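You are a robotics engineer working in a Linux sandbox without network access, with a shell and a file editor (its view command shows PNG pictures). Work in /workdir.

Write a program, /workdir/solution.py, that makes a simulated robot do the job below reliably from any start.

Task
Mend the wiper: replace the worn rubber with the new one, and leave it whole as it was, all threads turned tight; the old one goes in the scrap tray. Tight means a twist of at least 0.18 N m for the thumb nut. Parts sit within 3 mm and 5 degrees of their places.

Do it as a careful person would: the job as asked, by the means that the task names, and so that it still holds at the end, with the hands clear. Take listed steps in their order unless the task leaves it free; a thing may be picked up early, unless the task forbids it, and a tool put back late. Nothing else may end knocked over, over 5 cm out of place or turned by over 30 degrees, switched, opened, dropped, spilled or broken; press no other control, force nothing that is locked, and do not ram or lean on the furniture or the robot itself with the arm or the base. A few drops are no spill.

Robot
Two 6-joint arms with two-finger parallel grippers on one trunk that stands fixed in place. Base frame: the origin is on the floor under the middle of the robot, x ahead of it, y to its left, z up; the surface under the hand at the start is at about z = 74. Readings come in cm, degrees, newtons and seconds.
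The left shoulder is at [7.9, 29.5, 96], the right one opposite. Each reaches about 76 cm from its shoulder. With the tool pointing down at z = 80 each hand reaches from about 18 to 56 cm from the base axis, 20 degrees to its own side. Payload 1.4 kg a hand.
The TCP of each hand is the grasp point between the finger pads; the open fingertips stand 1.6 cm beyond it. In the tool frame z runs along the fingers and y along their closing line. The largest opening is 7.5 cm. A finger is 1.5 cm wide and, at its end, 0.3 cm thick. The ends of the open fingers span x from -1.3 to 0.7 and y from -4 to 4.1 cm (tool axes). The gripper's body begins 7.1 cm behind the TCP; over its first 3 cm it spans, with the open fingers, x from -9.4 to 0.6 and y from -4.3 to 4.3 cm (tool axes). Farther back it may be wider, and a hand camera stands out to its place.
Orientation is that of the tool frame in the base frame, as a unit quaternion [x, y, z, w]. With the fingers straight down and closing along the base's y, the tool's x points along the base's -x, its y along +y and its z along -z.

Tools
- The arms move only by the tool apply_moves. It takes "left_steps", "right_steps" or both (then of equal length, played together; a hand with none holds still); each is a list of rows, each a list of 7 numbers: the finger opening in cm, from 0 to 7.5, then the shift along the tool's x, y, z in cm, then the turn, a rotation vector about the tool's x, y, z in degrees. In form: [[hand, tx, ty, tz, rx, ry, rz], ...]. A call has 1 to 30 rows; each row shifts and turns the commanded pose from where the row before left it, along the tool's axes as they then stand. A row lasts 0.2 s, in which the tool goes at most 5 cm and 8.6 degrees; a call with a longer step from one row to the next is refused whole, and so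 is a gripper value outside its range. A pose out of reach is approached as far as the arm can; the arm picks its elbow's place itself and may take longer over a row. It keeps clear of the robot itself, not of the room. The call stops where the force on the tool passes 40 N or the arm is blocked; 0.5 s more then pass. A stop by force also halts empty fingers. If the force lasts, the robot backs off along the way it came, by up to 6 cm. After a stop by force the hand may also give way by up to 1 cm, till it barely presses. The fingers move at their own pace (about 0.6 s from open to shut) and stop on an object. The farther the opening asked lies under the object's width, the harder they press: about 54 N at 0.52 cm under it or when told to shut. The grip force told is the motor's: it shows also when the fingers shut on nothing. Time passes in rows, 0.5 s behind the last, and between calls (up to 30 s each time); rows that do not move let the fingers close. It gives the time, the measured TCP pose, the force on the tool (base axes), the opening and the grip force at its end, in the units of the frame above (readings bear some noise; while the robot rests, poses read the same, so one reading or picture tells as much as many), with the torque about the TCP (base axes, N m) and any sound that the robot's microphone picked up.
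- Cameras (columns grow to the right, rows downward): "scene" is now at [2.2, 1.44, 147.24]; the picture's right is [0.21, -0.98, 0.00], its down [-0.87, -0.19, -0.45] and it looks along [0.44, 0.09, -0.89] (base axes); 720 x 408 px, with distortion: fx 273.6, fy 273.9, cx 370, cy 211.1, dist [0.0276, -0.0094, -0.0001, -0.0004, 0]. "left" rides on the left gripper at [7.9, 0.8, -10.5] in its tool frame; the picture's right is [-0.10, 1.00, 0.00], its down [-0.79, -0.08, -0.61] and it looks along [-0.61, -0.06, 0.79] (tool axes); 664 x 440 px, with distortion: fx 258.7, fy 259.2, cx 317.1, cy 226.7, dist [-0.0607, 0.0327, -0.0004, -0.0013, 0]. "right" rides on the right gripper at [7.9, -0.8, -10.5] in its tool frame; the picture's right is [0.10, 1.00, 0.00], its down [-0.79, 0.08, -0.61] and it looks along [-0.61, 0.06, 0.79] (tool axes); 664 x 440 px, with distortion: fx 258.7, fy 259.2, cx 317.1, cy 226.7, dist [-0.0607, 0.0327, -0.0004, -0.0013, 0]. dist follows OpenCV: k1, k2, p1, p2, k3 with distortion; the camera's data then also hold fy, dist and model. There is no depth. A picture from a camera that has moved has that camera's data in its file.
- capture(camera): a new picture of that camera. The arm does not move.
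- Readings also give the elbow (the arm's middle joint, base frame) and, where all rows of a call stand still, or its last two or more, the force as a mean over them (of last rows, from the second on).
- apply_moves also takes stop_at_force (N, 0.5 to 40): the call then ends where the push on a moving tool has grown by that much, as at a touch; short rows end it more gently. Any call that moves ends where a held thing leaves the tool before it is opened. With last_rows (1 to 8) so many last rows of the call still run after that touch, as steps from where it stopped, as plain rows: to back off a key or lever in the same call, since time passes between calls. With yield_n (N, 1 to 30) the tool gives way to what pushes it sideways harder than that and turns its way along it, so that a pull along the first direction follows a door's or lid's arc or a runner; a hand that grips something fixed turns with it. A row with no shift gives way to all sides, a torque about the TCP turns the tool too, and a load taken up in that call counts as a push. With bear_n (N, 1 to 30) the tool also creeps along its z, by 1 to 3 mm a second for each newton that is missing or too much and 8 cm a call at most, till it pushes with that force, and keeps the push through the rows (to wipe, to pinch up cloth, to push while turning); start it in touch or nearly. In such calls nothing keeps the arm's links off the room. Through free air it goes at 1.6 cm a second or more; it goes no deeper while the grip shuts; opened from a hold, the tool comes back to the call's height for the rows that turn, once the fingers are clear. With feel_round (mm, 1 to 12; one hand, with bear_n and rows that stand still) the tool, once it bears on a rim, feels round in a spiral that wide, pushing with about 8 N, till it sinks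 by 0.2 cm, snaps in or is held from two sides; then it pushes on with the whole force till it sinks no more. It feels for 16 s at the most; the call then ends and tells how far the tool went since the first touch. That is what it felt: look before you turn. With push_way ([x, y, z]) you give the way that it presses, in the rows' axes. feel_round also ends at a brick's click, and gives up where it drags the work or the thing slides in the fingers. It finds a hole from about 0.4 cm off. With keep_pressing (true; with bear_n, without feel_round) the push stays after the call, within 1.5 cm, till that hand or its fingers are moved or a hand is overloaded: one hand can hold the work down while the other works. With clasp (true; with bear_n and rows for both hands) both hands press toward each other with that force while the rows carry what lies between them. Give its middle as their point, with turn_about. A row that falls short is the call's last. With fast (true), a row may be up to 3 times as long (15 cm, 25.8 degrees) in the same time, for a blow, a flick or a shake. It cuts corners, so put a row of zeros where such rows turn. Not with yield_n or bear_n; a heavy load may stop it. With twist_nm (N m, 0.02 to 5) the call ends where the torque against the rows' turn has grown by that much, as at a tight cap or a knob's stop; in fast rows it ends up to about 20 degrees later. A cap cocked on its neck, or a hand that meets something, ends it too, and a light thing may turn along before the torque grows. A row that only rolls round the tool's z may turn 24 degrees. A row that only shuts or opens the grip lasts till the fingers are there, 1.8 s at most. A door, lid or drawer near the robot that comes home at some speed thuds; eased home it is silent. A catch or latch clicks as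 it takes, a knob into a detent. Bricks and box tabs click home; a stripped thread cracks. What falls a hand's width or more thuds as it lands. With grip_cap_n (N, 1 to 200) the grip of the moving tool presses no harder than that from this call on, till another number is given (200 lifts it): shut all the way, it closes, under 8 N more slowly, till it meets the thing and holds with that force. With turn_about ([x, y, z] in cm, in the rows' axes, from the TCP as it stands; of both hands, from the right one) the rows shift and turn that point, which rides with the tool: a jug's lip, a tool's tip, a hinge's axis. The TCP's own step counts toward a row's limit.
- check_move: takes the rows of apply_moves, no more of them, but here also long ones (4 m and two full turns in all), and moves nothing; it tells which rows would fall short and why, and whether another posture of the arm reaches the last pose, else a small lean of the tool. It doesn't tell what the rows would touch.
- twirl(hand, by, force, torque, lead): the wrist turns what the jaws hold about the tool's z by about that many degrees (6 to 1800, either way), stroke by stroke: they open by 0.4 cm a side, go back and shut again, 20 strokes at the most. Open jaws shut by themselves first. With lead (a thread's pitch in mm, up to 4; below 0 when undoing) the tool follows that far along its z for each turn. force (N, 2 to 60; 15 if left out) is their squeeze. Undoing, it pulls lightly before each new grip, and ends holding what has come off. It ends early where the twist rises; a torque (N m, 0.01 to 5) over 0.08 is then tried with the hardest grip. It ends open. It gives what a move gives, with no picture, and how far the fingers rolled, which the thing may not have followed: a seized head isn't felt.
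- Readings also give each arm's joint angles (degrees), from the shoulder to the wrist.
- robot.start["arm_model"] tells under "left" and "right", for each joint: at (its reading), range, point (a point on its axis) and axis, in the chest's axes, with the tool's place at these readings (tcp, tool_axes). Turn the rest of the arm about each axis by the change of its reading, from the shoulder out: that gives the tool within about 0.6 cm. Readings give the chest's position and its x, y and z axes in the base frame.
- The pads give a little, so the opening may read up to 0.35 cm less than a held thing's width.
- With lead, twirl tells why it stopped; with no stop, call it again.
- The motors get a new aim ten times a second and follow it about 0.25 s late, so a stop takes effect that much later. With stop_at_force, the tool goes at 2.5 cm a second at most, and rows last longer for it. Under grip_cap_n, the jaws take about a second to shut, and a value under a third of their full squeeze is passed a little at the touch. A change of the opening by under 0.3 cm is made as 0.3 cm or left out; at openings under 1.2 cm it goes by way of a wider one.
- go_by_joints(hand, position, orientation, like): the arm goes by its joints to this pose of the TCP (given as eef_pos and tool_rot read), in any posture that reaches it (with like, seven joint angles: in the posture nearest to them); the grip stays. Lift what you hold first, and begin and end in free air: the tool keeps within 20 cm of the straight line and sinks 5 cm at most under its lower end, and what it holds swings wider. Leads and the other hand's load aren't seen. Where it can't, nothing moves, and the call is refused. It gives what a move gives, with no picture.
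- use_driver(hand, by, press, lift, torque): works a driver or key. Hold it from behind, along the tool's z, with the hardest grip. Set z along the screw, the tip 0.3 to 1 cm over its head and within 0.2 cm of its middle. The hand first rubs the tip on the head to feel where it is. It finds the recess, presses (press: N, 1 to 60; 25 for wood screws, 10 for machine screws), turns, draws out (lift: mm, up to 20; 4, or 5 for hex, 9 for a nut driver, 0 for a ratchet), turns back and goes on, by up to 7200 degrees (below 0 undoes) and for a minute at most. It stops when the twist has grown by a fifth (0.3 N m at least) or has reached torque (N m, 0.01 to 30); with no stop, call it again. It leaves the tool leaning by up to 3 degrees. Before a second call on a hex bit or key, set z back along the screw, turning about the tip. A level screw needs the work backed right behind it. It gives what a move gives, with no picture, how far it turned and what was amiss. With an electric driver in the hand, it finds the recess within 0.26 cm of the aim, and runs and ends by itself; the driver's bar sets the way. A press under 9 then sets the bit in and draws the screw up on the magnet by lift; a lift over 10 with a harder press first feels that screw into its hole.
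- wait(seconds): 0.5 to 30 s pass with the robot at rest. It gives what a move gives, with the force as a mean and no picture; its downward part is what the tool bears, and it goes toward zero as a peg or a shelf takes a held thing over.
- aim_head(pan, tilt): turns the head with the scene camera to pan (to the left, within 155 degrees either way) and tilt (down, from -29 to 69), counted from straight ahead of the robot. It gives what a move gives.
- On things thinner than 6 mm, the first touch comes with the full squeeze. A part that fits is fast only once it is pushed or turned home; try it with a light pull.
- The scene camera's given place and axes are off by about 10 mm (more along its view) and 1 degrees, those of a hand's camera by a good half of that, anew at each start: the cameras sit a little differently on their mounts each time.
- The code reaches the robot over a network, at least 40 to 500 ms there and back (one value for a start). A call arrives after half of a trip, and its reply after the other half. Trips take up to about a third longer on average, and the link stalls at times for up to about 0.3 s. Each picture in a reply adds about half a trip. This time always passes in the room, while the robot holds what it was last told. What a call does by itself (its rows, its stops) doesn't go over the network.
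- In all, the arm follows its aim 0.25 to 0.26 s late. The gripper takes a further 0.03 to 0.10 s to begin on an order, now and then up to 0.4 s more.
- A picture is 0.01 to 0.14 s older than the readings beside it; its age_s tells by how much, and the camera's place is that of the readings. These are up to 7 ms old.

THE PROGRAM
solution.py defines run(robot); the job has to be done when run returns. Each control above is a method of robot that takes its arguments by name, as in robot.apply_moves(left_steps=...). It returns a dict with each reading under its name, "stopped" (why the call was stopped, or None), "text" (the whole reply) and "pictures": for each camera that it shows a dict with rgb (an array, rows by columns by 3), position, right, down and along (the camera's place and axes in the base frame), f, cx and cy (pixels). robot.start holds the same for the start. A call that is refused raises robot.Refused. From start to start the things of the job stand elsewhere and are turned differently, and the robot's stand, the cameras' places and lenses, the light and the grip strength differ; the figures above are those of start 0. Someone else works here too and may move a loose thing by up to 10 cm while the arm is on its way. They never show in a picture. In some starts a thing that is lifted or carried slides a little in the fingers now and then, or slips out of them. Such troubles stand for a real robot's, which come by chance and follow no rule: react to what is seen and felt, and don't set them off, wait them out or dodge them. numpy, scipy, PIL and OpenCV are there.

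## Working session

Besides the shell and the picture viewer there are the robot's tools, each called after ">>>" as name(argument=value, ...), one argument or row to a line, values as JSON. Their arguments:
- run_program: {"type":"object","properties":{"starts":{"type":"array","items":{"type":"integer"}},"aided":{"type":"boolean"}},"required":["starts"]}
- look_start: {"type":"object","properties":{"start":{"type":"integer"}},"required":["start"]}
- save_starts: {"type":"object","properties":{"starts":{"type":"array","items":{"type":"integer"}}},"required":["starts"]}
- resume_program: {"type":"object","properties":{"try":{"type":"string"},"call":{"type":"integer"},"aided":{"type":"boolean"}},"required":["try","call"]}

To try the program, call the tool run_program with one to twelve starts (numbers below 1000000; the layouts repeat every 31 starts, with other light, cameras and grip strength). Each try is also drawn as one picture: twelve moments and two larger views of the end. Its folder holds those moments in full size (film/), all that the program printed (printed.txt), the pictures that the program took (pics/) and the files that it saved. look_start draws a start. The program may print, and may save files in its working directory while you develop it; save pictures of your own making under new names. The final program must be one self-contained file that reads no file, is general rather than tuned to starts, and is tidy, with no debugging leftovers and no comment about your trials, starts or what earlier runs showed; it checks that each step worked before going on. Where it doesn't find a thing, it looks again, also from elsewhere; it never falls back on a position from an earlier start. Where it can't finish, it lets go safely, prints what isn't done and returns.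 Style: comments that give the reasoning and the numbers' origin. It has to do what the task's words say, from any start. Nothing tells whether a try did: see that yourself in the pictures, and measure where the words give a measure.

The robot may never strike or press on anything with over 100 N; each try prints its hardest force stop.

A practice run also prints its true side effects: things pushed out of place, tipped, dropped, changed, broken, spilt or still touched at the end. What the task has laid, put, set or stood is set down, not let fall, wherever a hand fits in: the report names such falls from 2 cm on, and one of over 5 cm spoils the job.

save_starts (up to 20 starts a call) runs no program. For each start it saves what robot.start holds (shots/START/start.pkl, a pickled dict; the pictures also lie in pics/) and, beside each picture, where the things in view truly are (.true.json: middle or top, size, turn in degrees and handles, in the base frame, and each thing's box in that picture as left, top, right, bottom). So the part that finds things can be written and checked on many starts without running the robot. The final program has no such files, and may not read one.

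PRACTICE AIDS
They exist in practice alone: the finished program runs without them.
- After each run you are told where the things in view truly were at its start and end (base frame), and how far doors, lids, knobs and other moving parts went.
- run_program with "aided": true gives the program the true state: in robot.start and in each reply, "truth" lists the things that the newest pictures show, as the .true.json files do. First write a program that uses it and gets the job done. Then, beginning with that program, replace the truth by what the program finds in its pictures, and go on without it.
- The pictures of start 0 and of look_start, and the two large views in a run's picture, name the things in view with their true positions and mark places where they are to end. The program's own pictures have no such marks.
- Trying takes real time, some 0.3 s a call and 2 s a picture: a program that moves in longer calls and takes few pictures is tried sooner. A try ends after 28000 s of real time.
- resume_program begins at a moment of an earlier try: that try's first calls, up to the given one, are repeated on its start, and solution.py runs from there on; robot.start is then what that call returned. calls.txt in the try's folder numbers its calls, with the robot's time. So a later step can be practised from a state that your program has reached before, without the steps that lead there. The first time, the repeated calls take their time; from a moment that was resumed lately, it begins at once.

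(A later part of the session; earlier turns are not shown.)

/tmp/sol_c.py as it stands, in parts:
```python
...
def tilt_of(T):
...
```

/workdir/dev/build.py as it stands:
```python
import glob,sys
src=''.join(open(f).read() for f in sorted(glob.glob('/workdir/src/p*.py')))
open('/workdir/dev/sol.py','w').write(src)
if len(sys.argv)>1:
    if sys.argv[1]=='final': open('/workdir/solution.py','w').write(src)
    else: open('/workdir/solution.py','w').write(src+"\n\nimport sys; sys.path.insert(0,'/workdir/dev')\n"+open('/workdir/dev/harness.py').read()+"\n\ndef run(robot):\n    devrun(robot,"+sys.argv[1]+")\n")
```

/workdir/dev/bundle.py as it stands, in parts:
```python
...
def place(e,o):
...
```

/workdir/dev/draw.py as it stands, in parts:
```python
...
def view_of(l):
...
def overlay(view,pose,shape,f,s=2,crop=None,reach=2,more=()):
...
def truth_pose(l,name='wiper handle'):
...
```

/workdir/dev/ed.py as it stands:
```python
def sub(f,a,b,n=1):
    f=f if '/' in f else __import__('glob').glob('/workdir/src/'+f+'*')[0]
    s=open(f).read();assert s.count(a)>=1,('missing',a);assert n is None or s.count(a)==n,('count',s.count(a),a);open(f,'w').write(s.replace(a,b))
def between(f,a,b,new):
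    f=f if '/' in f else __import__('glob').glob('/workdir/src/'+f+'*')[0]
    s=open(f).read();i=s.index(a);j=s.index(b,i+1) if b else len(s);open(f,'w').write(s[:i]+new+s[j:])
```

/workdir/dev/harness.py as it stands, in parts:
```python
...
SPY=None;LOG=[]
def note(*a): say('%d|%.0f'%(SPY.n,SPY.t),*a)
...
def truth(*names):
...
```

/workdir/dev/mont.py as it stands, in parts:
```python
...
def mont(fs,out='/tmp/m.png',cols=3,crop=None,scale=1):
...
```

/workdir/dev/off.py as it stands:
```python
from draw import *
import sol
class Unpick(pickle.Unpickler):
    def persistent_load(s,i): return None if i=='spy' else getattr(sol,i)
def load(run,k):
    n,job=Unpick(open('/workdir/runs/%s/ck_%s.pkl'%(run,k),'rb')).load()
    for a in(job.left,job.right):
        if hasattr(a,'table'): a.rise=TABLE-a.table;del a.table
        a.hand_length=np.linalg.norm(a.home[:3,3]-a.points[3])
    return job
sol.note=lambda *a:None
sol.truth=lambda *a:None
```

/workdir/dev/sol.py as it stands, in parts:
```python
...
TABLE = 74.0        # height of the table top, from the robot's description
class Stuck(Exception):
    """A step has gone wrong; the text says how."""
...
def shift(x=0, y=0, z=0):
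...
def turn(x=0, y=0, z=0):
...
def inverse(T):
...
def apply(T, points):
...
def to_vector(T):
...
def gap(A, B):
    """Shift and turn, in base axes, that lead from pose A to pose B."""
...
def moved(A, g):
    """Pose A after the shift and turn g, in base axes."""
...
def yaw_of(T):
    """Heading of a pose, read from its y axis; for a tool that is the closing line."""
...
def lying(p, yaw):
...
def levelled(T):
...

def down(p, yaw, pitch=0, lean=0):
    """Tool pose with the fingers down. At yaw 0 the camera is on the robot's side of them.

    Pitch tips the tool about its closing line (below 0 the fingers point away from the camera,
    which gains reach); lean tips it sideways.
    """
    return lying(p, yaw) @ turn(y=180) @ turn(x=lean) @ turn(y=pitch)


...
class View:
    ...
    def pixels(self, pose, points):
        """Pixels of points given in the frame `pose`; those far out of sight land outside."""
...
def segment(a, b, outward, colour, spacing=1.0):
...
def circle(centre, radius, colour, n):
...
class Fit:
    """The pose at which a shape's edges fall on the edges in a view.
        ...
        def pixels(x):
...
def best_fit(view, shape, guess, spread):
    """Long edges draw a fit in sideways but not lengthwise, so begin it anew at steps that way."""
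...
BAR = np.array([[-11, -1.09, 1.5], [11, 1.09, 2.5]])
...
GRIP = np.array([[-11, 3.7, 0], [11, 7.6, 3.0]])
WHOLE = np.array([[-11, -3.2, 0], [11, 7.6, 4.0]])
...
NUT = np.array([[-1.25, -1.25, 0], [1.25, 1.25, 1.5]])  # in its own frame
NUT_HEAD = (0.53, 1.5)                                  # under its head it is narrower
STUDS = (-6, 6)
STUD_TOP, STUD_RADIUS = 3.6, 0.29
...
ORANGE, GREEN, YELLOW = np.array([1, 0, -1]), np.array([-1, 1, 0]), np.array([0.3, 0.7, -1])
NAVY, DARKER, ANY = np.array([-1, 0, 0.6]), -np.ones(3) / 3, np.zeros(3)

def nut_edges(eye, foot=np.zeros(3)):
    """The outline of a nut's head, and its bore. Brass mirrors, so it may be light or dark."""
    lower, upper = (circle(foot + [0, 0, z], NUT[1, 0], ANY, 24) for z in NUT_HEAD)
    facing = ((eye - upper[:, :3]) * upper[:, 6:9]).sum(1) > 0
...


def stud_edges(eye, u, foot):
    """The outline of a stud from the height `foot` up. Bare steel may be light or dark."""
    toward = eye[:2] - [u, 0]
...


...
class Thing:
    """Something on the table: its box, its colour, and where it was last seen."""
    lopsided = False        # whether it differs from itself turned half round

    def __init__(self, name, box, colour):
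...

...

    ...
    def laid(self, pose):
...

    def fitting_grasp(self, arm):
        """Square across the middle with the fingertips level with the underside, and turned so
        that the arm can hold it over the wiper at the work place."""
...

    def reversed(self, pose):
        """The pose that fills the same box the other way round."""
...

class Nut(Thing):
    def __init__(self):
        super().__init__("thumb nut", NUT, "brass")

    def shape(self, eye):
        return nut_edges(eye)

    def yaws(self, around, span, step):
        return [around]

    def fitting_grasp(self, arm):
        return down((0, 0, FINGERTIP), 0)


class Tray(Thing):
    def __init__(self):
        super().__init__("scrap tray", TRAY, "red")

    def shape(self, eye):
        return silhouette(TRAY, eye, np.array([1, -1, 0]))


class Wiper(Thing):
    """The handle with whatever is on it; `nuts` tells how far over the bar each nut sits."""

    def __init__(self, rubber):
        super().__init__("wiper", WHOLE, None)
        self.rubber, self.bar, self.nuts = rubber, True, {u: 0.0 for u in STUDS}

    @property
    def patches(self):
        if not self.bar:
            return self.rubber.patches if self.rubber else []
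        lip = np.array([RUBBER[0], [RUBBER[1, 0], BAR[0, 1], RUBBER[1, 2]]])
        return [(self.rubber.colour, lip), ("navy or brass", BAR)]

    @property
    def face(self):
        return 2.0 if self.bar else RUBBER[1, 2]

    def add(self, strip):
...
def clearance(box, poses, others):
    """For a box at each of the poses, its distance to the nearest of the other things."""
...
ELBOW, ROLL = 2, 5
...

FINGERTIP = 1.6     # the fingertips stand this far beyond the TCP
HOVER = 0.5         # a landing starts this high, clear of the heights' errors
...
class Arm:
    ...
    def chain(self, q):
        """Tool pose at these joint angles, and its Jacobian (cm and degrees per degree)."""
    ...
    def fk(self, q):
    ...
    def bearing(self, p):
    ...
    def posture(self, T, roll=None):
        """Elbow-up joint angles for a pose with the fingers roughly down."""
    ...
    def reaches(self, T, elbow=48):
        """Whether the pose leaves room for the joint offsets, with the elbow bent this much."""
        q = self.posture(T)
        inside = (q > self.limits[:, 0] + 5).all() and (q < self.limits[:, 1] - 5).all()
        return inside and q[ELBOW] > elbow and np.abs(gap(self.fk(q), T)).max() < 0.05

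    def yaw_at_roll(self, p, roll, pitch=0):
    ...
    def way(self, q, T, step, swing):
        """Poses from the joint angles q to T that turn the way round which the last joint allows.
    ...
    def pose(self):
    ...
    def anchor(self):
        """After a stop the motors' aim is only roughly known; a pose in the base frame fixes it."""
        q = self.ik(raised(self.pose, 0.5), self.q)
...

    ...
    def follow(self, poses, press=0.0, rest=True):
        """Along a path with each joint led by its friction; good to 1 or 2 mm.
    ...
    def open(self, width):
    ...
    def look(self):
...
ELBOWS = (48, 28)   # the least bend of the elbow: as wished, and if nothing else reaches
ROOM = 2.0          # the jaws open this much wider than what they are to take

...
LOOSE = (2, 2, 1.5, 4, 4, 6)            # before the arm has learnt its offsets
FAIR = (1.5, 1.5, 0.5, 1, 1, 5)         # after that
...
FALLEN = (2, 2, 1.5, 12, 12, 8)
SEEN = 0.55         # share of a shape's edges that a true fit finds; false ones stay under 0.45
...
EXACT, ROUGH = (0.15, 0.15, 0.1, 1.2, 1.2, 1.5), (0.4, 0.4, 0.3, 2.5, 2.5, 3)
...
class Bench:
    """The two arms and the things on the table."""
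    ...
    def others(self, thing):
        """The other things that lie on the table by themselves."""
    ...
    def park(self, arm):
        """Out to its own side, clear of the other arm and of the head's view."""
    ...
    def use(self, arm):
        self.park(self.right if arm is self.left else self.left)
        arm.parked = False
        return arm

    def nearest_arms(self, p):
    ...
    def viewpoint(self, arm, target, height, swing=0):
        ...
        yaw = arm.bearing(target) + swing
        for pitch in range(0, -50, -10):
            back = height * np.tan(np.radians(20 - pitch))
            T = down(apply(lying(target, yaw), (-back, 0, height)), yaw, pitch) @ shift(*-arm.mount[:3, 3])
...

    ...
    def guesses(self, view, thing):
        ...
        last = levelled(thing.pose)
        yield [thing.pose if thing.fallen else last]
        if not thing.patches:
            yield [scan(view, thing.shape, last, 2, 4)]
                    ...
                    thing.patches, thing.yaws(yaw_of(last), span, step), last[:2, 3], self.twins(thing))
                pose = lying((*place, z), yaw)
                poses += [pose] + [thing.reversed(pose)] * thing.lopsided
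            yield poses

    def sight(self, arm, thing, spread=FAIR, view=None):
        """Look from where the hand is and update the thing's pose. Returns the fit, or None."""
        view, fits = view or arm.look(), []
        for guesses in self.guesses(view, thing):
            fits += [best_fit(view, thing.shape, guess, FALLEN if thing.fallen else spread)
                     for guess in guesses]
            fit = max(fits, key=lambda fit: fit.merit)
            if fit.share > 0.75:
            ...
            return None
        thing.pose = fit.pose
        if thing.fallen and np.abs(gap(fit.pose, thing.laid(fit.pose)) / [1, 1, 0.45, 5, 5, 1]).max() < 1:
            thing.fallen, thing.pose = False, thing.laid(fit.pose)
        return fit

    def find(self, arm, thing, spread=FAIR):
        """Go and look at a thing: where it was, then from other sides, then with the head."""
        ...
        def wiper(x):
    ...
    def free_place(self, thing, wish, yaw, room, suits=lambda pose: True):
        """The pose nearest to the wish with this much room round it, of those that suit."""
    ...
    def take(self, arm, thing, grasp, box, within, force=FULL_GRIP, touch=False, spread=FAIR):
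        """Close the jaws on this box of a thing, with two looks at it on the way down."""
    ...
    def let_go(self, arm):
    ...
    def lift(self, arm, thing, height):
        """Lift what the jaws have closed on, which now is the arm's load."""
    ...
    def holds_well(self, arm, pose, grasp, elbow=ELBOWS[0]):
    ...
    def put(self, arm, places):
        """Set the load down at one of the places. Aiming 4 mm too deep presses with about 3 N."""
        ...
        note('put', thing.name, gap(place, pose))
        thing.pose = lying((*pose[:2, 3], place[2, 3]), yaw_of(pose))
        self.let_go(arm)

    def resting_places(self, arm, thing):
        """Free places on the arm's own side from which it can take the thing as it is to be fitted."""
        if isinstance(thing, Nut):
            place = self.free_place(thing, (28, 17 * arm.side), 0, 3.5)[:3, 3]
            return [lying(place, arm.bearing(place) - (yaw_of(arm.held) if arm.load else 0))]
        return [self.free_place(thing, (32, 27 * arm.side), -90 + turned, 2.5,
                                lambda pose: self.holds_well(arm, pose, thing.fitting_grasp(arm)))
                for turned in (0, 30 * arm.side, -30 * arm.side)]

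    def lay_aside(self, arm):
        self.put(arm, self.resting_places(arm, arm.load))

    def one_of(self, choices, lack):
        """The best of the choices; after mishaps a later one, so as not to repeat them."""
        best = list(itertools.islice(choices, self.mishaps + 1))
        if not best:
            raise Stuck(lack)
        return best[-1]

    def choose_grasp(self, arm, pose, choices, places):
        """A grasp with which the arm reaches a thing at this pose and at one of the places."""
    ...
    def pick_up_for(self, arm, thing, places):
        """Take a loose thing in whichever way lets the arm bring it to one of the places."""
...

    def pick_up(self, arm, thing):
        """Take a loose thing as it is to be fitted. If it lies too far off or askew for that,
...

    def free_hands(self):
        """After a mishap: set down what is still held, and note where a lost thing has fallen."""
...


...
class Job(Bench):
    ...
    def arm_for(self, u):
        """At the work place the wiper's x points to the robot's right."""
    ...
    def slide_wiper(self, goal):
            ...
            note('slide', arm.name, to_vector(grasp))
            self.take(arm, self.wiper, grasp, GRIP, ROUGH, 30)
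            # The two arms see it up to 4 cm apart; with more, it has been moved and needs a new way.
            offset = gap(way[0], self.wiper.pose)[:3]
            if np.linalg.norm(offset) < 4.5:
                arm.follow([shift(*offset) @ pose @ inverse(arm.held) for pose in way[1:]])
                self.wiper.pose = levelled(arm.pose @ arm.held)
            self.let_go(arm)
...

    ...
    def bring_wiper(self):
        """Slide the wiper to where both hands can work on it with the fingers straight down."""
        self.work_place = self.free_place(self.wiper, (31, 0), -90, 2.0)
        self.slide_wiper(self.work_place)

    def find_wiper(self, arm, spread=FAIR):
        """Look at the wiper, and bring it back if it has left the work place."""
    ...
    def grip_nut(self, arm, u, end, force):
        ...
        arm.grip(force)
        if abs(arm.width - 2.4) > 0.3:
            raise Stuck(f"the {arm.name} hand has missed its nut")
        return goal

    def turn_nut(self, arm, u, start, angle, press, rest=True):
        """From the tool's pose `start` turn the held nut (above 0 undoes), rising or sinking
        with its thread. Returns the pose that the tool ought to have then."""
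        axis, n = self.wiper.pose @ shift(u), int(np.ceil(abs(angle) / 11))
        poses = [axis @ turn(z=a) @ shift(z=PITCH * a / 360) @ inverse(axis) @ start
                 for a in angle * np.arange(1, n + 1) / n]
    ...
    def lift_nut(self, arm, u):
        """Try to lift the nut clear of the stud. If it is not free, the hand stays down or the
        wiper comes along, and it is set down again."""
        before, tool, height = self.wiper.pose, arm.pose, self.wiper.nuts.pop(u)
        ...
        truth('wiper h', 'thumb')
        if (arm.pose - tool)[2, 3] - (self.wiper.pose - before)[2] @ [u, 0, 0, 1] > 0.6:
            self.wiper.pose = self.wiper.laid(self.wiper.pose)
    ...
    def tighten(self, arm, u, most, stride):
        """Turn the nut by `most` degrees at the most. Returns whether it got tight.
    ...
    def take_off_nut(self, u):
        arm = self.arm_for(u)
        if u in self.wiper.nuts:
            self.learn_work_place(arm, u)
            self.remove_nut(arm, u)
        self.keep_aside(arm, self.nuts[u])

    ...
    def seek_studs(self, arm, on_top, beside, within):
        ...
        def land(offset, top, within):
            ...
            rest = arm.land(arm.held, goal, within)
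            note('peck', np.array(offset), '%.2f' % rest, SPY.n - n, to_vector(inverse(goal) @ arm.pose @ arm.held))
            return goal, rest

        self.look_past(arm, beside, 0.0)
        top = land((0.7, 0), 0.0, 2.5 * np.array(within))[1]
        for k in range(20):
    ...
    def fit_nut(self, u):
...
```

```bash
cd /workdir/dev; python3 - <<'E'
from off import *
import glob
for r in sorted(glob.glob('/workdir/runs/05[25]_*')):
    r=r.split('/')[-1]
    try: j=load(r,3)
    except Exception as e: continue
    L=pickle.load(open('/workdir/runs/%s/log.pkl'%r,'rb'))
    xs={}
    for l in L:
        if l['stage'] in(3,4,9,10) and 'sights' in l and l['sights'][0]['thing']=='wiper' and l['sights'][0]['fit']:
            a=getattr(j,l['arm']);T=a.chain(l['q'])[0]
            if T[2,3]<79.5: xs.setdefault(l['arm'],[]).append(T[0,3])
    print(r,getattr(j,'work_place',j.wiper.pose)[:2,3],'edge %.1f'%j.table_edge,{k:round(float(min(v)),1) for k,v in xs.items()})
E
python3 layouts.py >/dev/null 2>&1 || (cd ..; python3 dev/layouts.py > /dev/null)
```

```text
052_start0 [29.35 -0.31] edge 18.1 {'right': 30.5, 'left': 29.8}
052_start1 [31.95  0.41] edge 18.2 {'right': 31.8, 'left': 32.3}
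052_start11 [32.21 -0.07] edge 18.5 {'right': 34.0, 'left': 33.6}
052_start12 [32.37 -0.7 ] edge 20.1 {'right': 32.0, 'left': 30.6}
052_start2 [32.39  0.24] edge 18.2 {'right': 32.8}
052_start3 [31.52 -3.79] edge 20.6 {'right': 32.3, 'left': 31.4}
052_start4 [31.88  0.05] edge 18.7 {'right': 32.3, 'left': 32.4}
052_start5 [31.62  0.03] edge 20.0 {'right': 32.9, 'left': 32.2}
052_start6 [31.33 -0.25] edge 19.5 {'right': 31.4, 'left': 30.5}
052_start7 [31.77  1.01] edge 20.0 {'right': 30.7, 'left': 31.7}
052_start8 [31.76  0.78] edge 19.5 {'right': 33.0, 'left': 32.7}
052_start9 [30.39 -0.63] edge 20.9 {'right': 30.1, 'left': 30.7}
055_start13 [31.  0.] edge 17.7 {'right': 32.2, 'left': 33.3}
055_start14 [31.  0.] edge 21.2 {'right': 29.7, 'left': 29.9}
055_start15 [30.  0.] edge 18.5 {'right': 30.3, 'left': 30.2}
055_start16 [30.  0.] edge 18.8 {'right': 30.4, 'left': 29.9}
055_start17 [31.  0.] edge 20.0 {'right': 31.4, 'left': 30.4}
055_start19 [31.  0.] edge 19.9 {'right': 30.5, 'left': 31.0}
055_start20 [31.  0.] edge 18.3 {'right': 32.1, 'left': 32.5}
055_start22 [31.  0.] edge 20.0 {'right': 32.0, 'left': 32.1}
055_start23 [31.  0.] edge 18.1 {'right': 33.5, 'left': 32.7}
055_start24 [30.  0.] edge 18.5 {'right': 30.6, 'left': 27.1}
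055_start25 [31.  0.] edge 23.2 {'right': 31.6, 'left': 32.5}
055_start6 [31.  0.] edge 19.1 {'right': 31.6}
```

View /tmp/m.png

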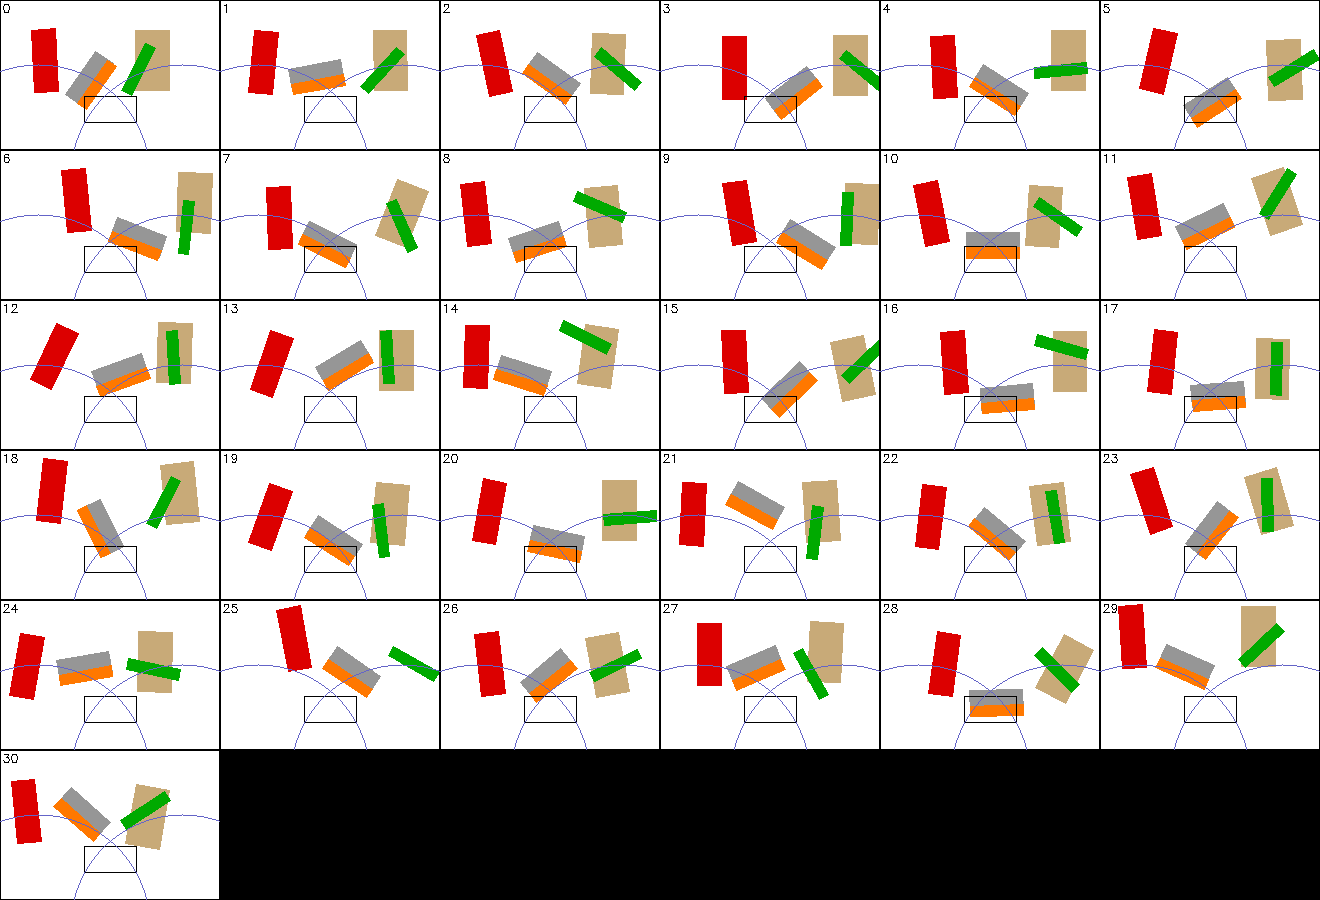

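```bash
cd /workdir/dev; cp -r ../src /tmp/src_055; python3 - <<'E'
from ed import *
# --- geometry
sub('p0','''def down(p, yaw, pitch=0, lean=0):''','''def tilt_of(T):
    """How far a pose is tipped about its own y axis."""
    axis = (inverse(levelled(T)) @ T)[:3, 2]
    return np.degrees(np.arctan2(axis[0], axis[2]))


def down(p, yaw, pitch=0, lean=0):''')
# --- things
sub('p2','''NUT_HEAD = (0.53, 1.5)                                  # under its head it is narrower
''','''NUT_HEAD, NUT_NECK = (0.53, 1.5), 0.55                  # heights of its head; radius under that
NUT_MIDDLE = np.array([0, 0, np.mean(NUT_HEAD)])
NUT_RESTS = (0, 37, 90, 180)    # tilts at which it can lie: upright, leaning, on edge, upside down
''')
between('p2','def nut_edges(','def stud_edges','''def drum_edges(eye, radius, heights):
    """The outline of a cylinder on the z axis. Brass mirrors, so it may be light or dark."""
    near, far = (circle((0, 0, z), radius, ANY, int(20 * radius) // 2 * 2)
                 for z in sorted(heights, key=lambda z: abs(z - eye[2])))
    facing = ((eye - near[:, :3]) * near[:, 6:9]).sum(1) > 0
    edges = [near[~facing], far[facing]]
    if np.linalg.norm(eye[:2]) > abs(eye[2] - near[0, 2]):
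        side = np.r_[-eye[1], eye[0], 0] / np.linalg.norm(eye[:2])
        edges += [segment(*(radius * s + [0, 0, z] for z in heights), s, ANY, 0.3) for s in (side, -side)]
    return np.vstack(edges)


def nut_edges(eye, foot=np.zeros(3)):
    """The outline of a nut's head, of as much of its neck as shows, and of its bore."""
    eye = eye - foot
    neck = drum_edges(eye, NUT_NECK, (0, NUT_HEAD[0]))
    if eye[2] > NUT_HEAD[0]:
        behind = neck[:, :3] + (eye - neck[:, :3]) * ((NUT_HEAD[0] - neck[:, 2]) / (eye[2] - neck[:, 2]))[:, None]
        neck = neck[np.linalg.norm(behind[:, :2], axis=1) > NUT[1, 0] + 0.15]
    edges = [drum_edges(eye, NUT[1, 0], NUT_HEAD), neck]
    if abs(eye[2] - NUT_MIDDLE[2]) > 0.35 * np.linalg.norm(eye[:2]):
        edges.append(circle((0, 0, NUT[int(eye[2] > 0), 2]), 0.3, -YELLOW, 8))
    return np.vstack(edges) + np.r_[foot, np.zeros(10)]


''')
sub('p2','''    lopsided = False        # whether it differs from itself turned half round
''','''    lopsided = False        # whether it differs from itself turned half round
''')
sub('p2','''    def fitting_grasp(self, arm):
        """Square across''','''    def likenesses(self, pose):
        """The poses that look like this one in a map of colours."""
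        return [pose] + [self.reversed(pose)] * self.lopsided

    def seen_at(self, pose):
        """Note a sighting; it may show that a fallen thing lies flat on the table after all."""
        self.pose = pose
        if self.fallen and np.abs(gap(pose, self.laid(pose)) / [1, 1, 0.45, 5, 5, 1]).max() < 1:
            self.fallen, self.pose = False, self.laid(pose)

    def fitting_grasp(self, arm):
        """Square across''')
between('p2','class Nut(Thing)','class Tray','''class Nut(Thing):
    def __init__(self):
        super().__init__("thumb nut", NUT, "brass")

    def shape(self, eye):
        return nut_edges(eye)

    def yaws(self, around, span, step):
        return [around]

    def tipped(self, p, yaw, tilt):
        """Its pose with the middle of its head at p."""
        return lying(p, yaw) @ turn(y=tilt) @ shift(*-NUT_MIDDLE)

    def resting(self, p, yaw, tilt):
        """The same, but as low as the table lets it."""
        up = turn(y=tilt)[2]
        rims = [(NUT_NECK, 0), (NUT[1, 0], NUT_HEAD[0]), (NUT[1, 0], NUT_HEAD[1])]
        height = max(abs(up[0]) * radius + up[2] * (NUT_MIDDLE[2] - z) for radius, z in rims)
        return self.tipped((p[0], p[1], TABLE + height), yaw, tilt)

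    def likenesses(self, pose):
        if not self.fallen:
            return [pose]
        tipped = itertools.product(range(0, 360, 45), (45, 90, 135))
        return [self.tipped(apply(pose, NUT_MIDDLE), yaw, tilt) for yaw, tilt in [(0, 0), (0, 180), *tipped]]

    def seen_at(self, pose):
        """A fallen nut's tilt is seen to 10 degrees or so; on the table it can only be one of four."""
        self.pose = pose
        if self.fallen:
            p, axis = apply(pose, NUT_MIDDLE), pose[:3, 2]
            yaw, tilt = np.degrees([np.arctan2(axis[1], axis[0]), np.arccos(np.clip(axis[2], -1, 1))])
            rest = min(NUT_RESTS, key=lambda rest: abs(rest - tilt))
            self.pose = self.resting(p, yaw, rest)
            if abs(rest - tilt) > 25 or p[2] - apply(self.pose, NUT_MIDDLE)[2] > 0.6:
                self.pose = self.tipped(p, yaw, tilt)
            elif rest == 0:
                self.fallen = False

    def fitting_grasp(self, arm):
        return down((0, 0, FINGERTIP), 0)


''')
# --- arm
sub('p3','''FINGERTIP = 1.6 ''','''# The outermost points of a hand in tool axes: the corners of its body, and its camera. As
# check_move tells, the robot keeps them ahead of x = 16, the camera only if it is under z = 84.
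HAND = np.array([*itertools.product((-9.4, 0.6), (-6.3, 6.3), [-7.1]), (9.6, 0, -9.2)])
BODY_FRONT, BODY_TOP = 17, 84

FINGERTIP = 1.6 ''')
sub('p3','''        """Whether the pose leaves room for the joint offsets, with the elbow bent this much."""
        q = self.posture(T)
        inside = (q > self.limits[:, 0] + 5).all() and (q < self.limits[:, 1] - 5).all()
        return inside and q[ELBOW] > elbow and np.abs(gap(self.fk(q), T)).max() < 0.05
''','''        """Whether the arm gets to this pose with its elbow bent this much, with room to spare in
        its joints, and clear of the robot's body."""
        q = self.posture(T)
        x, _, z = apply(self.chain(q)[0], HAND).T
        clear = (x[:-1] > BODY_FRONT).all() and (x[-1] > BODY_FRONT or z[-1] > BODY_TOP)
        inside = (q > self.limits[:, 0] + 5).all() and (q < self.limits[:, 1] - 5).all()
        return clear and inside and elbow < q[ELBOW] < 145 and np.abs(gap(self.fk(q), T)).max() < 0.05
''')
sub('p3','''        """After a stop the motors' aim is only roughly known; a pose in the base frame fixes it."""''',
'''        """After a stop of either arm the motors' aim is only roughly known; a pose in the base
        frame fixes it."""''')
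# --- bench
sub('p4','''        self.park(self.right if arm is self.left else self.left)
        arm.parked = False
''','''        self.park(self.right if arm is self.left else self.left)
        if arm.parked:
            arm.parked = arm.anchored = False
''')
sub('p4','''        for pitch in range(0, -50, -10):
            back''','''        for pitch in (0, -10, -20, -30, -40, 10, 20):
            back''')
sub('p4','''        yield [thing.pose if thing.fallen else last]
''','''        if not (thing.fallen and isinstance(thing, Nut)):
            yield [thing.pose if thing.fallen else last]
''')
sub('p4','''                pose = lying((*place, z), yaw)
                poses += [pose] + [thing.reversed(pose)] * thing.lopsided
''','''                poses += thing.likenesses(lying((*place, z), yaw))
''')
sub('p4','''        thing.pose = fit.pose
        if thing.fallen and np.abs(gap(fit.pose, thing.laid(fit.pose)) / [1, 1, 0.45, 5, 5, 1]).max() < 1:
            thing.fallen, thing.pose = False, thing.laid(fit.pose)
        return fit''','''        thing.seen_at(fit.pose)
        return fit''')
E
python3 build.py; python3 - <<'E'
from off import *
j=load('055_start19',10);a=j.left
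for y in (24,32):
  for x in (23,22,21,20):
    for z in (75.6,82): print(x,y,z,a.posture(down((x,y,z),0)).round())
E
```

```text
23 24 75.6 [ 16.  17. 146.  17.  88.  15.]
23 24 82 [ 16.   3. 141.  36.  88.  15.]
22 24 75.6 [ 16.  15. 149.  16.  88.  16.]
22 24 82 [ 16.   1. 144.  36.  88.  16.]
21 24 75.6 [ 17.  14. 151.  15.  88.  17.]
21 24 82 [ 17.  -2. 146.  36.  88.  17.]
20 24 75.6 [ 18.  12. 153.  14.  88.  18.]
20 24 82 [ 18.  -4. 148.  36.  88.  18.]
23 32 75.6 [ -5.  16. 148.  16.  88.  -6.]
23 32 82 [ -5.   1. 143.  36.  88.  -6.]
22 32 75.6 [ -6.  14. 150.  15.  88.  -6.]
22 32 82 [ -6.  -1. 145.  36.  88.  -6.]
21 32 75.6 [ -6.  13. 153.  14.  88.  -6.]
21 32 82 [ -6.  -3. 147.  36.  88.  -6.]
20 32 75.6 [ -6.  11. 155.  14.  88.  -7.]
20 32 82 [ -6.  -6. 149.  36.  88.  -7.]
```

```bash
cd /workdir/dev; python3 - <<'E'
from ed import *
between('p0','def tilt_of(T):','def down(','')
sub('p2','''NUT_RESTS = (0, 37, 90, 180)    # tilts at which it can lie: upright, leaning, on edge, upside down
''','')
sub('p2','''    lopsided = False        # whether it differs from itself turned half round
''','''    lopsided = False        # whether it differs from itself turned half round
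    tumbled = False         # whether it lies on another side than its foot
''')
between('p2','class Nut(Thing)','class Tray','''class Nut(Thing):
    """Its frame stays level even when it tumbles; `axis` then tells where its top points."""

    def __init__(self):
        super().__init__("thumb nut", NUT, "brass")
        self.axis = np.array([0, 0, 1])

    @property
    def tumbled(self):
        return self.axis[2] < 0.94      # its tilt is seen to 10 degrees; leaning on its head it has 37

    def shape(self, eye):
        return nut_edges(eye)

    def yaws(self, around, span, step):
        return [around]

    def likenesses(self, pose):
        ways = [(0, 0), (0, 180), *itertools.product(range(0, 360, 45), (45, 90, 135))]
        return [pose @ lying(NUT_MIDDLE, yaw) @ turn(y=tilt) @ shift(*-NUT_MIDDLE) for yaw, tilt in ways]

    def seen_at(self, pose):
        self.pose = lying(apply(pose, NUT_MIDDLE) - NUT_MIDDLE, yaw_of(self.pose))
        self.axis = pose[:3, 2] @ self.pose[:3, :3]
        if self.tumbled:
            self.fallen = True
        else:
            super().seen_at(self.pose)

    def set_on_table(self, pose, p):
        """The pose shifted so that the nut stands or leans on the table at p."""
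        up = pose[2, :3] @ self.axis
        rims = [(NUT_NECK, 0), (NUT[1, 0], NUT_HEAD[0]), (NUT[1, 0], NUT_HEAD[1])]
        height = max(np.sqrt(max(0, 1 - up ** 2)) * radius + up * (NUT_MIDDLE[2] - z) for radius, z in rims)
        return shift(*[p[0], p[1], TABLE + height] - apply(pose, NUT_MIDDLE)) @ pose

    def righting_pitch(self, held):
        """The tool's pitch at which it is upright, if it is held so."""
        x, _, z = held[:3, :3] @ self.axis
        return np.degrees(np.arctan2(x, -z))

    def fitting_grasp(self, arm):
        return down((0, 0, FINGERTIP), 0)


''')
sub('p4','''        if not (thing.fallen and isinstance(thing, Nut)):
            yield [thing.pose if thing.fallen else last]
''','''        yield thing.likenesses(thing.pose) if thing.fallen else [last]
''')
sub('p4','''        view, fits = view or arm.look(), []
        for guesses in self.guesses(view, thing):
            fits += [best_fit(view, thing.shape, guess, FALLEN if thing.fallen else spread)
                     for guess in guesses]
''','''        view, fits, fitter = view or arm.look(), [], Fit if isinstance(thing, Nut) else best_fit
        for guesses in self.guesses(view, thing):
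            fits += [fitter(view, thing.shape, guess, FALLEN if thing.fallen else spread) for guess in guesses]
''')
sub('p4','''        thing.pose = lying((*pose[:2, 3], place[2, 3]), yaw_of(pose))
''','''        thing.pose, thing.fallen = lying((*pose[:2, 3], place[2, 3]), yaw_of(pose)), thing.tumbled
''')
between('p4','    def resting_places(','    def one_of','''    def resting_places(self, arm, thing):
        """Free places on the arm's own side from which it can take a strip as it is to be fitted."""
        return [self.free_place(thing, (32, 27 * arm.side), -90 + turned, 2.5,
                                lambda pose: self.holds_well(arm, pose, thing.fitting_grasp(arm)))
                for turned in (0, 30 * arm.side, -30 * arm.side)]

    def nut_places(self, arm, nut):
        """Where to put down a held nut. A tumbled one goes where the hand has room to tip."""
        if not nut.tumbled:
            p = self.free_place(nut, (28, 17 * arm.side), 0, 3.5)[:3, 3]
            return [lying(p, arm.bearing(p) + swing - yaw_of(arm.held)) for swing in (0, 45, -45)]
        yaw, pitch = 90 * arm.side, nut.righting_pitch(arm.held)
        p = self.free_place(Thing("tipped hand", SWEEP, None), (32, 30 * arm.side), yaw, 2.0)[:3, 3]
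        return [nut.set_on_table(down(p, yaw, np.clip(pitch, -most, most)) @ arm.held, p) for most in (TIP, 20)]

    def lay_aside(self, arm):
        places = self.nut_places if isinstance(arm.load, Nut) else self.resting_places
        self.put(arm, places(arm, arm.load))

''')
between('p4','    def pick_up(self','    def free_hands','''    def pick_up_stray_nut(self, arm, nut):
        """Take a nut across its head, wherever and however it lies.

        A tumbled nut is righted by tipping the hand one way to take it and the other way to put
        it down. Each time that turns it by up to 80 degrees: from upside down on to its edge,
        and from there upright. Beside the wiper the jaws had best close along its side.
        """
        beside = abs(apply(inverse(self.wiper.pose), nut.middle)[0]) < WHOLE[1, 0]
        best_yaw = yaw_of(self.wiper.pose) + 90 * beside - yaw_of(nut.pose)
        yaws = best_yaw + np.arange(0, 360, 30) if abs(nut.axis[2]) > 0.94 else \\
            np.degrees(np.arctan2(nut.axis[1], nut.axis[0])) + np.array([0, 180])
        ranked = []
        for yaw, pitch in itertools.product(yaws, range(-TIP, TIP + 1, 10)):
            grasp = down((0, 0, NUT_HEAD[0]), yaw, pitch) @ shift(z=-FINGERTIP)
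            roomy = clearance(SWEEP, [nut.pose @ turn(z=yaw)], self.others(nut))[0] > 0
            left = max(0, abs(nut.righting_pitch(inverse(grasp))) - TIP) if roomy else 180
            if roomy or abs(pitch) <= 20:
                ranked.append((3 * left + abs(pitch) + 30 * abs(np.sin(np.radians(yaw - best_yaw))), grasp))
        grasp = self.one_of((grasp for _, grasp in sorted(ranked, key=lambda entry: entry[0])
                             if self.holds_well(arm, nut.pose, grasp, ELBOWS[1])),
                            f"the {arm.name} nut lies out of reach")
        note('stray', nut.axis, nut.pose[:3, 3], to_vector(nut.pose @ grasp), nut.righting_pitch(inverse(grasp)))
        truth('thumb')
        self.take(arm, nut, grasp, NUT, ROUGH)
        self.lift(arm, nut, 1.5)

    def pick_up(self, arm, thing):
        """Take a loose thing as it is to be fitted. If it lies too far off or askew for that,
        first lay it down near the hand."""
        fitting = thing.fitting_grasp(arm)
        for _ in range(5):
            self.find(arm, thing)
            if isinstance(thing, Nut) and not thing.fallen:
                thing.pose = thing.pose @ turn(z=arm.bearing(thing.middle) - yaw_of(thing.pose))
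            elif isinstance(thing, Bar) and not self.holds_well(arm, thing.pose, fitting):
                thing.pose = thing.reversed(thing.pose)
            crowded = isinstance(thing, Nut) and clearance(NUT, [thing.pose], [self.wiper])[0] < 1.5
            if not (thing.fallen or crowded) and self.holds_well(arm, thing.pose, fitting):
                self.take(arm, thing, fitting, thing.box, EXACT, touch=True)
                self.lift(arm, thing, 1.5)
                return
            if isinstance(thing, Nut):
                self.pick_up_stray_nut(arm, thing)
            else:
                self.pick_up_for(arm, thing, self.resting_places(arm, thing))
            self.lay_aside(arm)
        raise Stuck(f"the {thing.name} does not come to lie within reach")

''')
sub('p4','''ROOM = 2.0 ''','''TIP = 40            # the most pitch; the hand's body or its camera then is 1.5 cm over the table ...
SWEEP = np.array([[-16, -6.5, 0], [14, 6.5, 0]])    # ... somewhere in this box round the fingertips
ROOM = 2.0 ''')
# --- job
sub('p5','''            self.take(arm, self.wiper, grasp, GRIP, ROUGH, 30)
            # The two arms see it up to 4 cm apart; with more, it has been moved and needs a new way.
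            offset = gap(way[0], self.wiper.pose)[:3]
            if np.linalg.norm(offset) < 4.5:
                arm.follow([shift(*offset) @ pose @ inverse(arm.held) for pose in way[1:]])
''','''            if arm is not self.measurer:
                self.find(arm, self.wiper, LOOSE)
            self.take(arm, self.wiper, grasp, GRIP, ROUGH, 30)
            # The arms see it up to 4 cm and 6 degrees apart; with more, it has been moved.
            offset = gap(way[0], levelled(self.wiper.pose))
            if np.linalg.norm(offset[:3]) < 4.5 and abs(offset[5]) < 10:
                arm.follow([moved(pose, offset) @ inverse(arm.held) for pose in way[1:]])
''')
sub('p5','''        """Slide the wiper to where both hands can work on it with the fingers straight down."""
        self.work_place = self.free_place(self.wiper, (31, 0), -90, 2.0)
''','''        """Slide the wiper to where both hands can work on it with the fingers straight down,
        and roll right round without meeting the robot's body."""
        self.work_place = self.free_place(self.wiper, (32, 0), -90, 2.0, lambda pose: pose[0, 3] >= 31)
''')
sub('p5','''        if abs(arm.width - 2.4) > 0.3:
            raise Stuck(f"the {arm.name} hand has missed its nut")
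        return goal
''','''        if abs(arm.width - 2.4) > 0.3:
            self.let_go(arm)
            nut, seat = self.nuts[u], self.wiper.pose @ shift(u, 0, BAR[1, 2] + self.wiper.nuts[u])
            if Fit(arm.look(), nut.shape, seat, FAIR).share < SEEN:     # it is off its stud
                del self.wiper.nuts[u]
                nut.pose, nut.fallen = seat, True
            raise Stuck(f"the {arm.name} hand has missed its nut")
        return goal
''')
sub('p5','''        """Try to lift the nut clear of the stud. If it is not free, the hand stays down or the
        wiper comes along, and it is set down again."""''','''        """Try to lift the nut clear of the stud. A free one gains 0.5 to 1.1 cm on the wiper, one
        that still holds 0.1 cm at the most; that one is set down again."""''')
sub('p5','''@ [u, 0, 0, 1] > 0.6:''','''@ [u, 0, 0, 1] > 0.3:''')
sub('p5','''            note('peck', np.array(offset), '%.2f' % rest, SPY.n - n, to_vector(inverse(goal) @ arm.pose @ arm.held))
''','''            note('peck', np.array(offset), '%.2f' % rest, SPY.n - n, to_vector(inverse(goal) @ arm.pose @ arm.held))
            if np.linalg.norm(gap(arm.pose @ arm.held, goal)[:2]) > 0.6:    # it would sink beside the stud
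                arm.anchored = False
                raise Stuck(f"the {arm.name} arm does not follow its aim")
''')
sub('p5','''        arm = self.arm_for(u)
        self.find_wiper(arm)
        if not self.tighten(arm, u, 360, 4):''','''        arm = self.arm_for(u)
        if u not in self.wiper.nuts:
            self.fit_nut(u)
        self.find_wiper(arm)
        if not self.tighten(arm, u, 360, 4):''')
E
python3 build.py; cat bench.py | head -50; grep -n "def overlay" -A14 draw.py; grep -n "def view_of" -A8 draw.py
```

```text
# offline test of the wiper's sighting on logged pictures: bench.py module runs...
import sys,glob,pickle,importlib.util,numpy as np
np.set_printoptions(suppress=True,precision=2,linewidth=200)
spec=importlib.util.spec_from_file_location('m',sys.argv[1]);S=importlib.util.module_from_spec(spec);spec.loader.exec_module(S)
S.note=S.truth=lambda *a:None
def state(l):
    t=l['truth'];t=t['things'] if isinstance(t,dict) else t
    if not t: return None
    h=[x for x in t if x['name']=='wiper handle']
    if not h: return None
    h=h[0];P=S.lying((*h['centre'][:2],74),h['yaw'])@S.shift(0,-3.0)
    job=S.Bench.__new__(S.Bench);worn,new=S.Rubber("worn rubber","orange",S.ORANGE),S.Rubber("new rubber","green",S.GREEN)
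    w=S.Wiper(None);w.bar=False;w.nuts={};held=False
    for x in t:
        if 'centre' not in x: continue
        p=S.apply(S.inverse(P),x['centre'])
        if x['name']=='worn rubber' and np.abs(p-[0,-.95,1.05]).max()<.5: w.rubber=worn
        elif x['name']=='new rubber' and np.abs(p-[0,-.95,1.05]).max()<.5: w.rubber=new
        elif x['name']=='clamp bar' and np.abs(p-[0,0,2]).max()<.5: w.bar=True
        elif x['name']=='thumb nut' and abs(abs(p[0])-6)<.5 and abs(p[1])<.5 and p[2]<4: w.nuts[6 if p[0]>0 else -6]=max(0,p[2]-3.25)
        elif x['name'] in('worn rubber','new rubber','clamp bar','thumb nut') and p[2]>1.5: held=True
    if held or (w.bar and w.rubber is None): return None
    job.twins=lambda t:[];return job,w,P
rows=[];SHOW={}
for run in sys.argv[2:]:
    L=pickle.load(open(run+'/log.pkl','rb'));R=[]
    for l in L:
        if not(isinstance(l['stage'],int) and l['stage']>=5): continue
        s=state(l)
        if not s: continue
        job,w,P=s
        v=S.View(l['pic'],l['camera']);v.usable&=~S.hand_outline(v,l['mount'],l['width'])
        if np.linalg.norm(P[:2,3]-[31,0])>5: continue
        e=w.shape((S.inverse(P)@v.camera)[:3,3])
        hand=(l['camera']@S.inverse(l['mount']))[:3,3]
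        if v.shows(v.pixels(P,e[:,:3])).mean()<.45 or np.linalg.norm(hand[:2]-P[:2,3])>16: continue
        R.append((l,job,w,P,v))
    for arm in('left','right'):
        A=[r for r in R if r[0]['arm']==arm];offs=[]
        for l,job,w,P,v in A:
            if not w.bar: continue
            w.pose=P;f=job.sight(None,w,S.FAIR,v)
            if f and f.share>.7: offs.append(S.gap(P,f.pose))
        if not offs: continue
        o=np.median(offs,0)*[1,1,0,0,0,1];rng=np.random.default_rng(0)
        for l,job,w,P,v in A:
            G=S.moved(P,o);w.pose=S.moved(G,rng.normal(size=6)*[.5,.5,.15,0,0,1]);S.SEEN=0
            f=job.sight(None,w,S.FAIR,v);g=S.gap(G,f.pose)
            key='%s %s n%d'%(w.rubber.colour if w.rubber else 'none','bar' if w.bar else '-',len(w.nuts))
            SHOW[run.split('/')[-1],l['n']]=(G,f.pose,w.rubber and w.rubber.colour,w.bar,w.nuts)
8:def overlay(view,pose,shape,f,s=2,crop=None,reach=2,more=()):
9-    im=cv2.resize(view.image.astype(np.uint8),None,fx=s,fy=s,interpolation=cv2.INTER_CUBIC)
10-    for pose,shape in [(pose,shape)]+list(more):
11-        e=shape((inverse(pose)@view.camera)[:3,3]);e=e[view.shows(view.pixels(pose,e[:,:3]))]
12-        if not len(e): continue
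13-        uv,n=projected(view,pose,e);off,found=view.crossings(uv,n,reach,e[:,9:12])
14-        for p,o,fd in zip(uv,off,found):
15-            c=(0,255,0) if fd and abs(o)<.4 else (255,255,0) if fd and abs(o)<.8 else (255,0,0) if fd else (255,0,255)
16-            cv2.circle(im,tuple(np.round(((p+.5)*s-.5)*8).astype(int)),9,c,-1,cv2.LINE_AA,3)
17-    im=Image.fromarray(im)
18-    if crop: im=im.crop([int(c*s) for c in crop])
19-    im.save(f);return f
20-def truth_pose(l,name='wiper handle'):
21-    t=l['truth'];t=t['things'] if isinstance(t,dict) else t
22-    return [x for x in t if x['name']==name]
6:def view_of(l):
7-    v=View(l['pic'],l['camera']);v.usable&=~hand_outline(v,l['mount'],l['width']);return v
8-def overlay(view,pose,shape,f,s=2,crop=None,reach=2,more=()):
9-    im=cv2.resize(view.image.astype(np.uint8),None,fx=s,fy=s,interpolation=cv2.INTER_CUBIC)
10-    for pose,shape in [(pose,shape)]+list(more):
11-        e=shape((inverse(pose)@view.camera)[:3,3]);e=e[view.shows(view.pixels(pose,e[:,:3]))]
12-        if not len(e): continue
13-        uv,n=projected(view,pose,e);off,found=view.crossings(uv,n,reach,e[:,9:12])
14-        for p,o,fd in zip(uv,off,found):
```

```bash
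cd /workdir/dev; cat > t_tumble.py <<'E'
from off import *
from mont import mont
import glob,time
job=Bench.__new__(Bench);job.twins=lambda t:[]
def attitude(l,guess):
    nut=Nut();nut.pose=guess;nut.fallen=True;v=view_of(l);t=time.time();f=job.sight(None,nut,FAIR,v)
    return nut,f,v,time.time()-t
if __name__=='__main__':
  if sys.argv[1]=='normal':
    rng=np.random.default_rng(0);R=[]
    for r in sorted(glob.glob('/workdir/runs/055_*')):
        L=pickle.load(open(r+'/log.pkl','rb'));out=[]
        for l in L:
            for s in l.get('sights',[]):
                if s['thing']=='thumb nut' and s['fit'] and rng.random()<.6:
                    nut,f,v,t=attitude(l,shift(*rng.normal(size=3)*[1,1,0])@s['fit'][0])
                    tilt=np.degrees(np.arccos(nut.axis[2]));out.append('%d:%.0f%s'%(l['n'],tilt,'*'*nut.fallen));R.append((tilt,f.share if f else 0,t,nut.pose[2,3]-74))
        print(r[-8:],*out)
    R=np.array(R);print(len(R),(R[:,0]>20).sum(),np.percentile(R,[5,50,95],axis=0))
  else:
    fs=[];L=pickle.load(open('/workdir/runs/%s/log.pkl'%sys.argv[1],'rb'))
    for l in L:
        if l['n'] in eval(sys.argv[2]):
            nut,f,v,t=attitude(l,shift(*eval(sys.argv[3])))
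            tr=[(x['centre'],x['tilt']) for x in truth_pose(l,'thumb nut')]
            print(l['n'],f and (round(f.share,2),f.count),'tilt %.0f head %.0f'%(np.degrees(np.arccos(nut.axis[2])),np.degrees(np.arctan2(nut.axis[1],nut.axis[0]))),nut.pose[:3,3],'%.1fs'%t,tr)
            if f:
                c=v.pixels(f.pose,NUT_MIDDLE);fs.append(overlay(v,f.pose,nut.shape,'/tmp/o%d.png'%l['n'],s=3,crop=(c[0]-45,c[1]-45,c[0]+45,c[1]+45)))
    mont(fs,cols=6)
E
python3 t_tumble.py 055_start6 "(124,131,134,137,140,143,146,149,152,155,158,160)" "(31.5,-6,77)"; cp /tmp/m.png /tmp/m1.png; python3 t_tumble.py 055_start13 "(638,642,645,647,663,666)" "(32,-6,77)"; python3 -c "
from mont import mont
mont(['/tmp/m1.png','/tmp/m.png'],cols=1)"; python3 t_tumble.py normal
```

```text
124 (np.float64(0.68), np.int64(23)) tilt 99 head 33 [33.75 -5.19 74.76] 2.2s [([32.0, 6.0, 77.2], 0), ([34.2, -4.5, 76.2], 137)]
131 (np.float64(1.0), np.int64(32)) tilt 2 head -105 [31.3   5.56 76.49] 1.3s [([32.0, 6.0, 77.2], 0), ([34.2, -4.5, 76.2], 137)]
134 (np.float64(1.0), np.int64(20)) tilt 3 head -40 [31.33  5.58 76.14] 1.2s [([32.0, 6.0, 77.2], 0), ([34.2, -4.5, 76.2], 137)]
137 (np.float64(0.97), np.int64(37)) tilt 3 head -62 [31.43  5.87 76.27] 1.2s [([32.0, 6.0, 77.2], 0), ([34.2, -4.5, 76.2], 137)]
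140 (np.float64(1.0), np.int64(25)) tilt 1 head 70 [31.49  4.65 76.92] 1.2s [([32.0, 6.0, 77.2], 0), ([34.2, -4.5, 76.2], 137)]
143 (np.float64(1.0), np.int64(38)) tilt 2 head -42 [31.44  5.43 76.59] 1.2s [([32.0, 6.0, 77.2], 0), ([34.2, -4.5, 76.2], 137)]
146 (np.float64(0.63), np.int64(33)) tilt 140 head -135 [33.45 -4.95 75.72] 2.2s [([32.0, 6.0, 77.2], 0), ([34.2, -4.5, 76.2], 137)]
149 (np.float64(1.0), np.int64(32)) tilt 1 head -150 [31.55  5.49 76.49] 1.2s [([32.0, 6.0, 77.2], 0), ([34.2, -4.5, 76.2], 137)]
152 (np.float64(0.69), np.int64(36)) tilt 139 head 0 [33.74 -5.13 75.12] 2.2s [([32.0, 6.0, 77.2], 0), ([34.2, -4.5, 76.2], 137)]
155 (np.float64(0.67), np.int64(31)) tilt 137 head -1 [33.77 -5.11 75.11] 2.2s [([32.0, 6.0, 77.2], 0), ([34.2, -4.5, 76.2], 137)]
158 (np.float64(0.69), np.int64(29)) tilt 138 head -2 [33.82 -5.05 75.08] 2.2s [([32.0, 6.0, 77.2], 0), ([34.2, -4.5, 76.2], 137)]
160 (np.float64(0.6), np.int64(30)) tilt 92 head -89 [34.07 -4.98 74.52] 2.2s [([32.0, 6.0, 77.2], 0), ([34.2, -4.5, 76.2], 137)]
638 (np.float64(0.77), np.int64(34)) tilt 113 head 2 [33.46 -5.79 74.55] 1.3s [([28.2, 17.6, 74.7], 0), ([35.5, -6.8, 76.0], 105)]
642 (np.float64(0.64), np.int64(28)) tilt 76 head 5 [33.89 -6.11 73.85] 2.2s [([28.2, 17.6, 74.7], 0), ([35.5, -6.8, 76.0], 105)]
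645 (np.float64(0.73), np.int64(32)) tilt 78 head 179 [34.07 -6.12 75.44] 2.1s [([28.2, 17.6, 74.7], 0), ([35.5, -6.8, 76.0], 105)]
647 (np.float64(0.75), np.int64(33)) tilt 78 head -179 [33.73 -6.07 74.71] 2.2s [([28.2, 17.6, 74.7], 0), ([35.5, -6.8, 76.0], 105)]
663 (np.float64(0.59), np.int64(26)) tilt 92 head 44 [33.86 -5.84 74.44] 2.2s [([28.2, 17.6, 74.7], 0), ([35.5, -6.7, 76.0], 105)]
666 (np.float64(0.87), np.int64(34)) tilt 102 head -0 [34.02 -5.97 75.22] 1.2s [([28.2, 17.6, 74.7], 0), ([35.5, -6.7, 76.0], 105)]
_start13 307:32* 540:3
_start14 225:2 483:1 485:2 487:1 596:1 598:1 602:1
_start15 128:2 419:2 423:2 531:8* 533:3 535:1
_start16 128:1 421:0 425:2 429:2 531:9* 533:4* 535:3 541:2 545:1
_start17 227:163* 423:0 425:2 427:1 434:2 535:9* 539:1 543:0
_start19 234:1 430:2 434:2 439:2 542:11* 544:1 552:12
_start20 142:2 259:10* 467:8* 469:2 591:9* 593:4 595:1 603:0
_start22 222:30* 372:1 378:1 492:9* 496:1
_start23 479:1 579:11*
_start24 125:1 222:11* 446:2 664:3*
_start25 130:1 369:0 371:1 373:1 475:7* 479:1
5_start6
64 3 [[ 0.43  0.79  0.28 -1.08]
 [ 1.9   0.97  1.22  0.  ]
 [11.6   1.    1.25  0.  ]]
```

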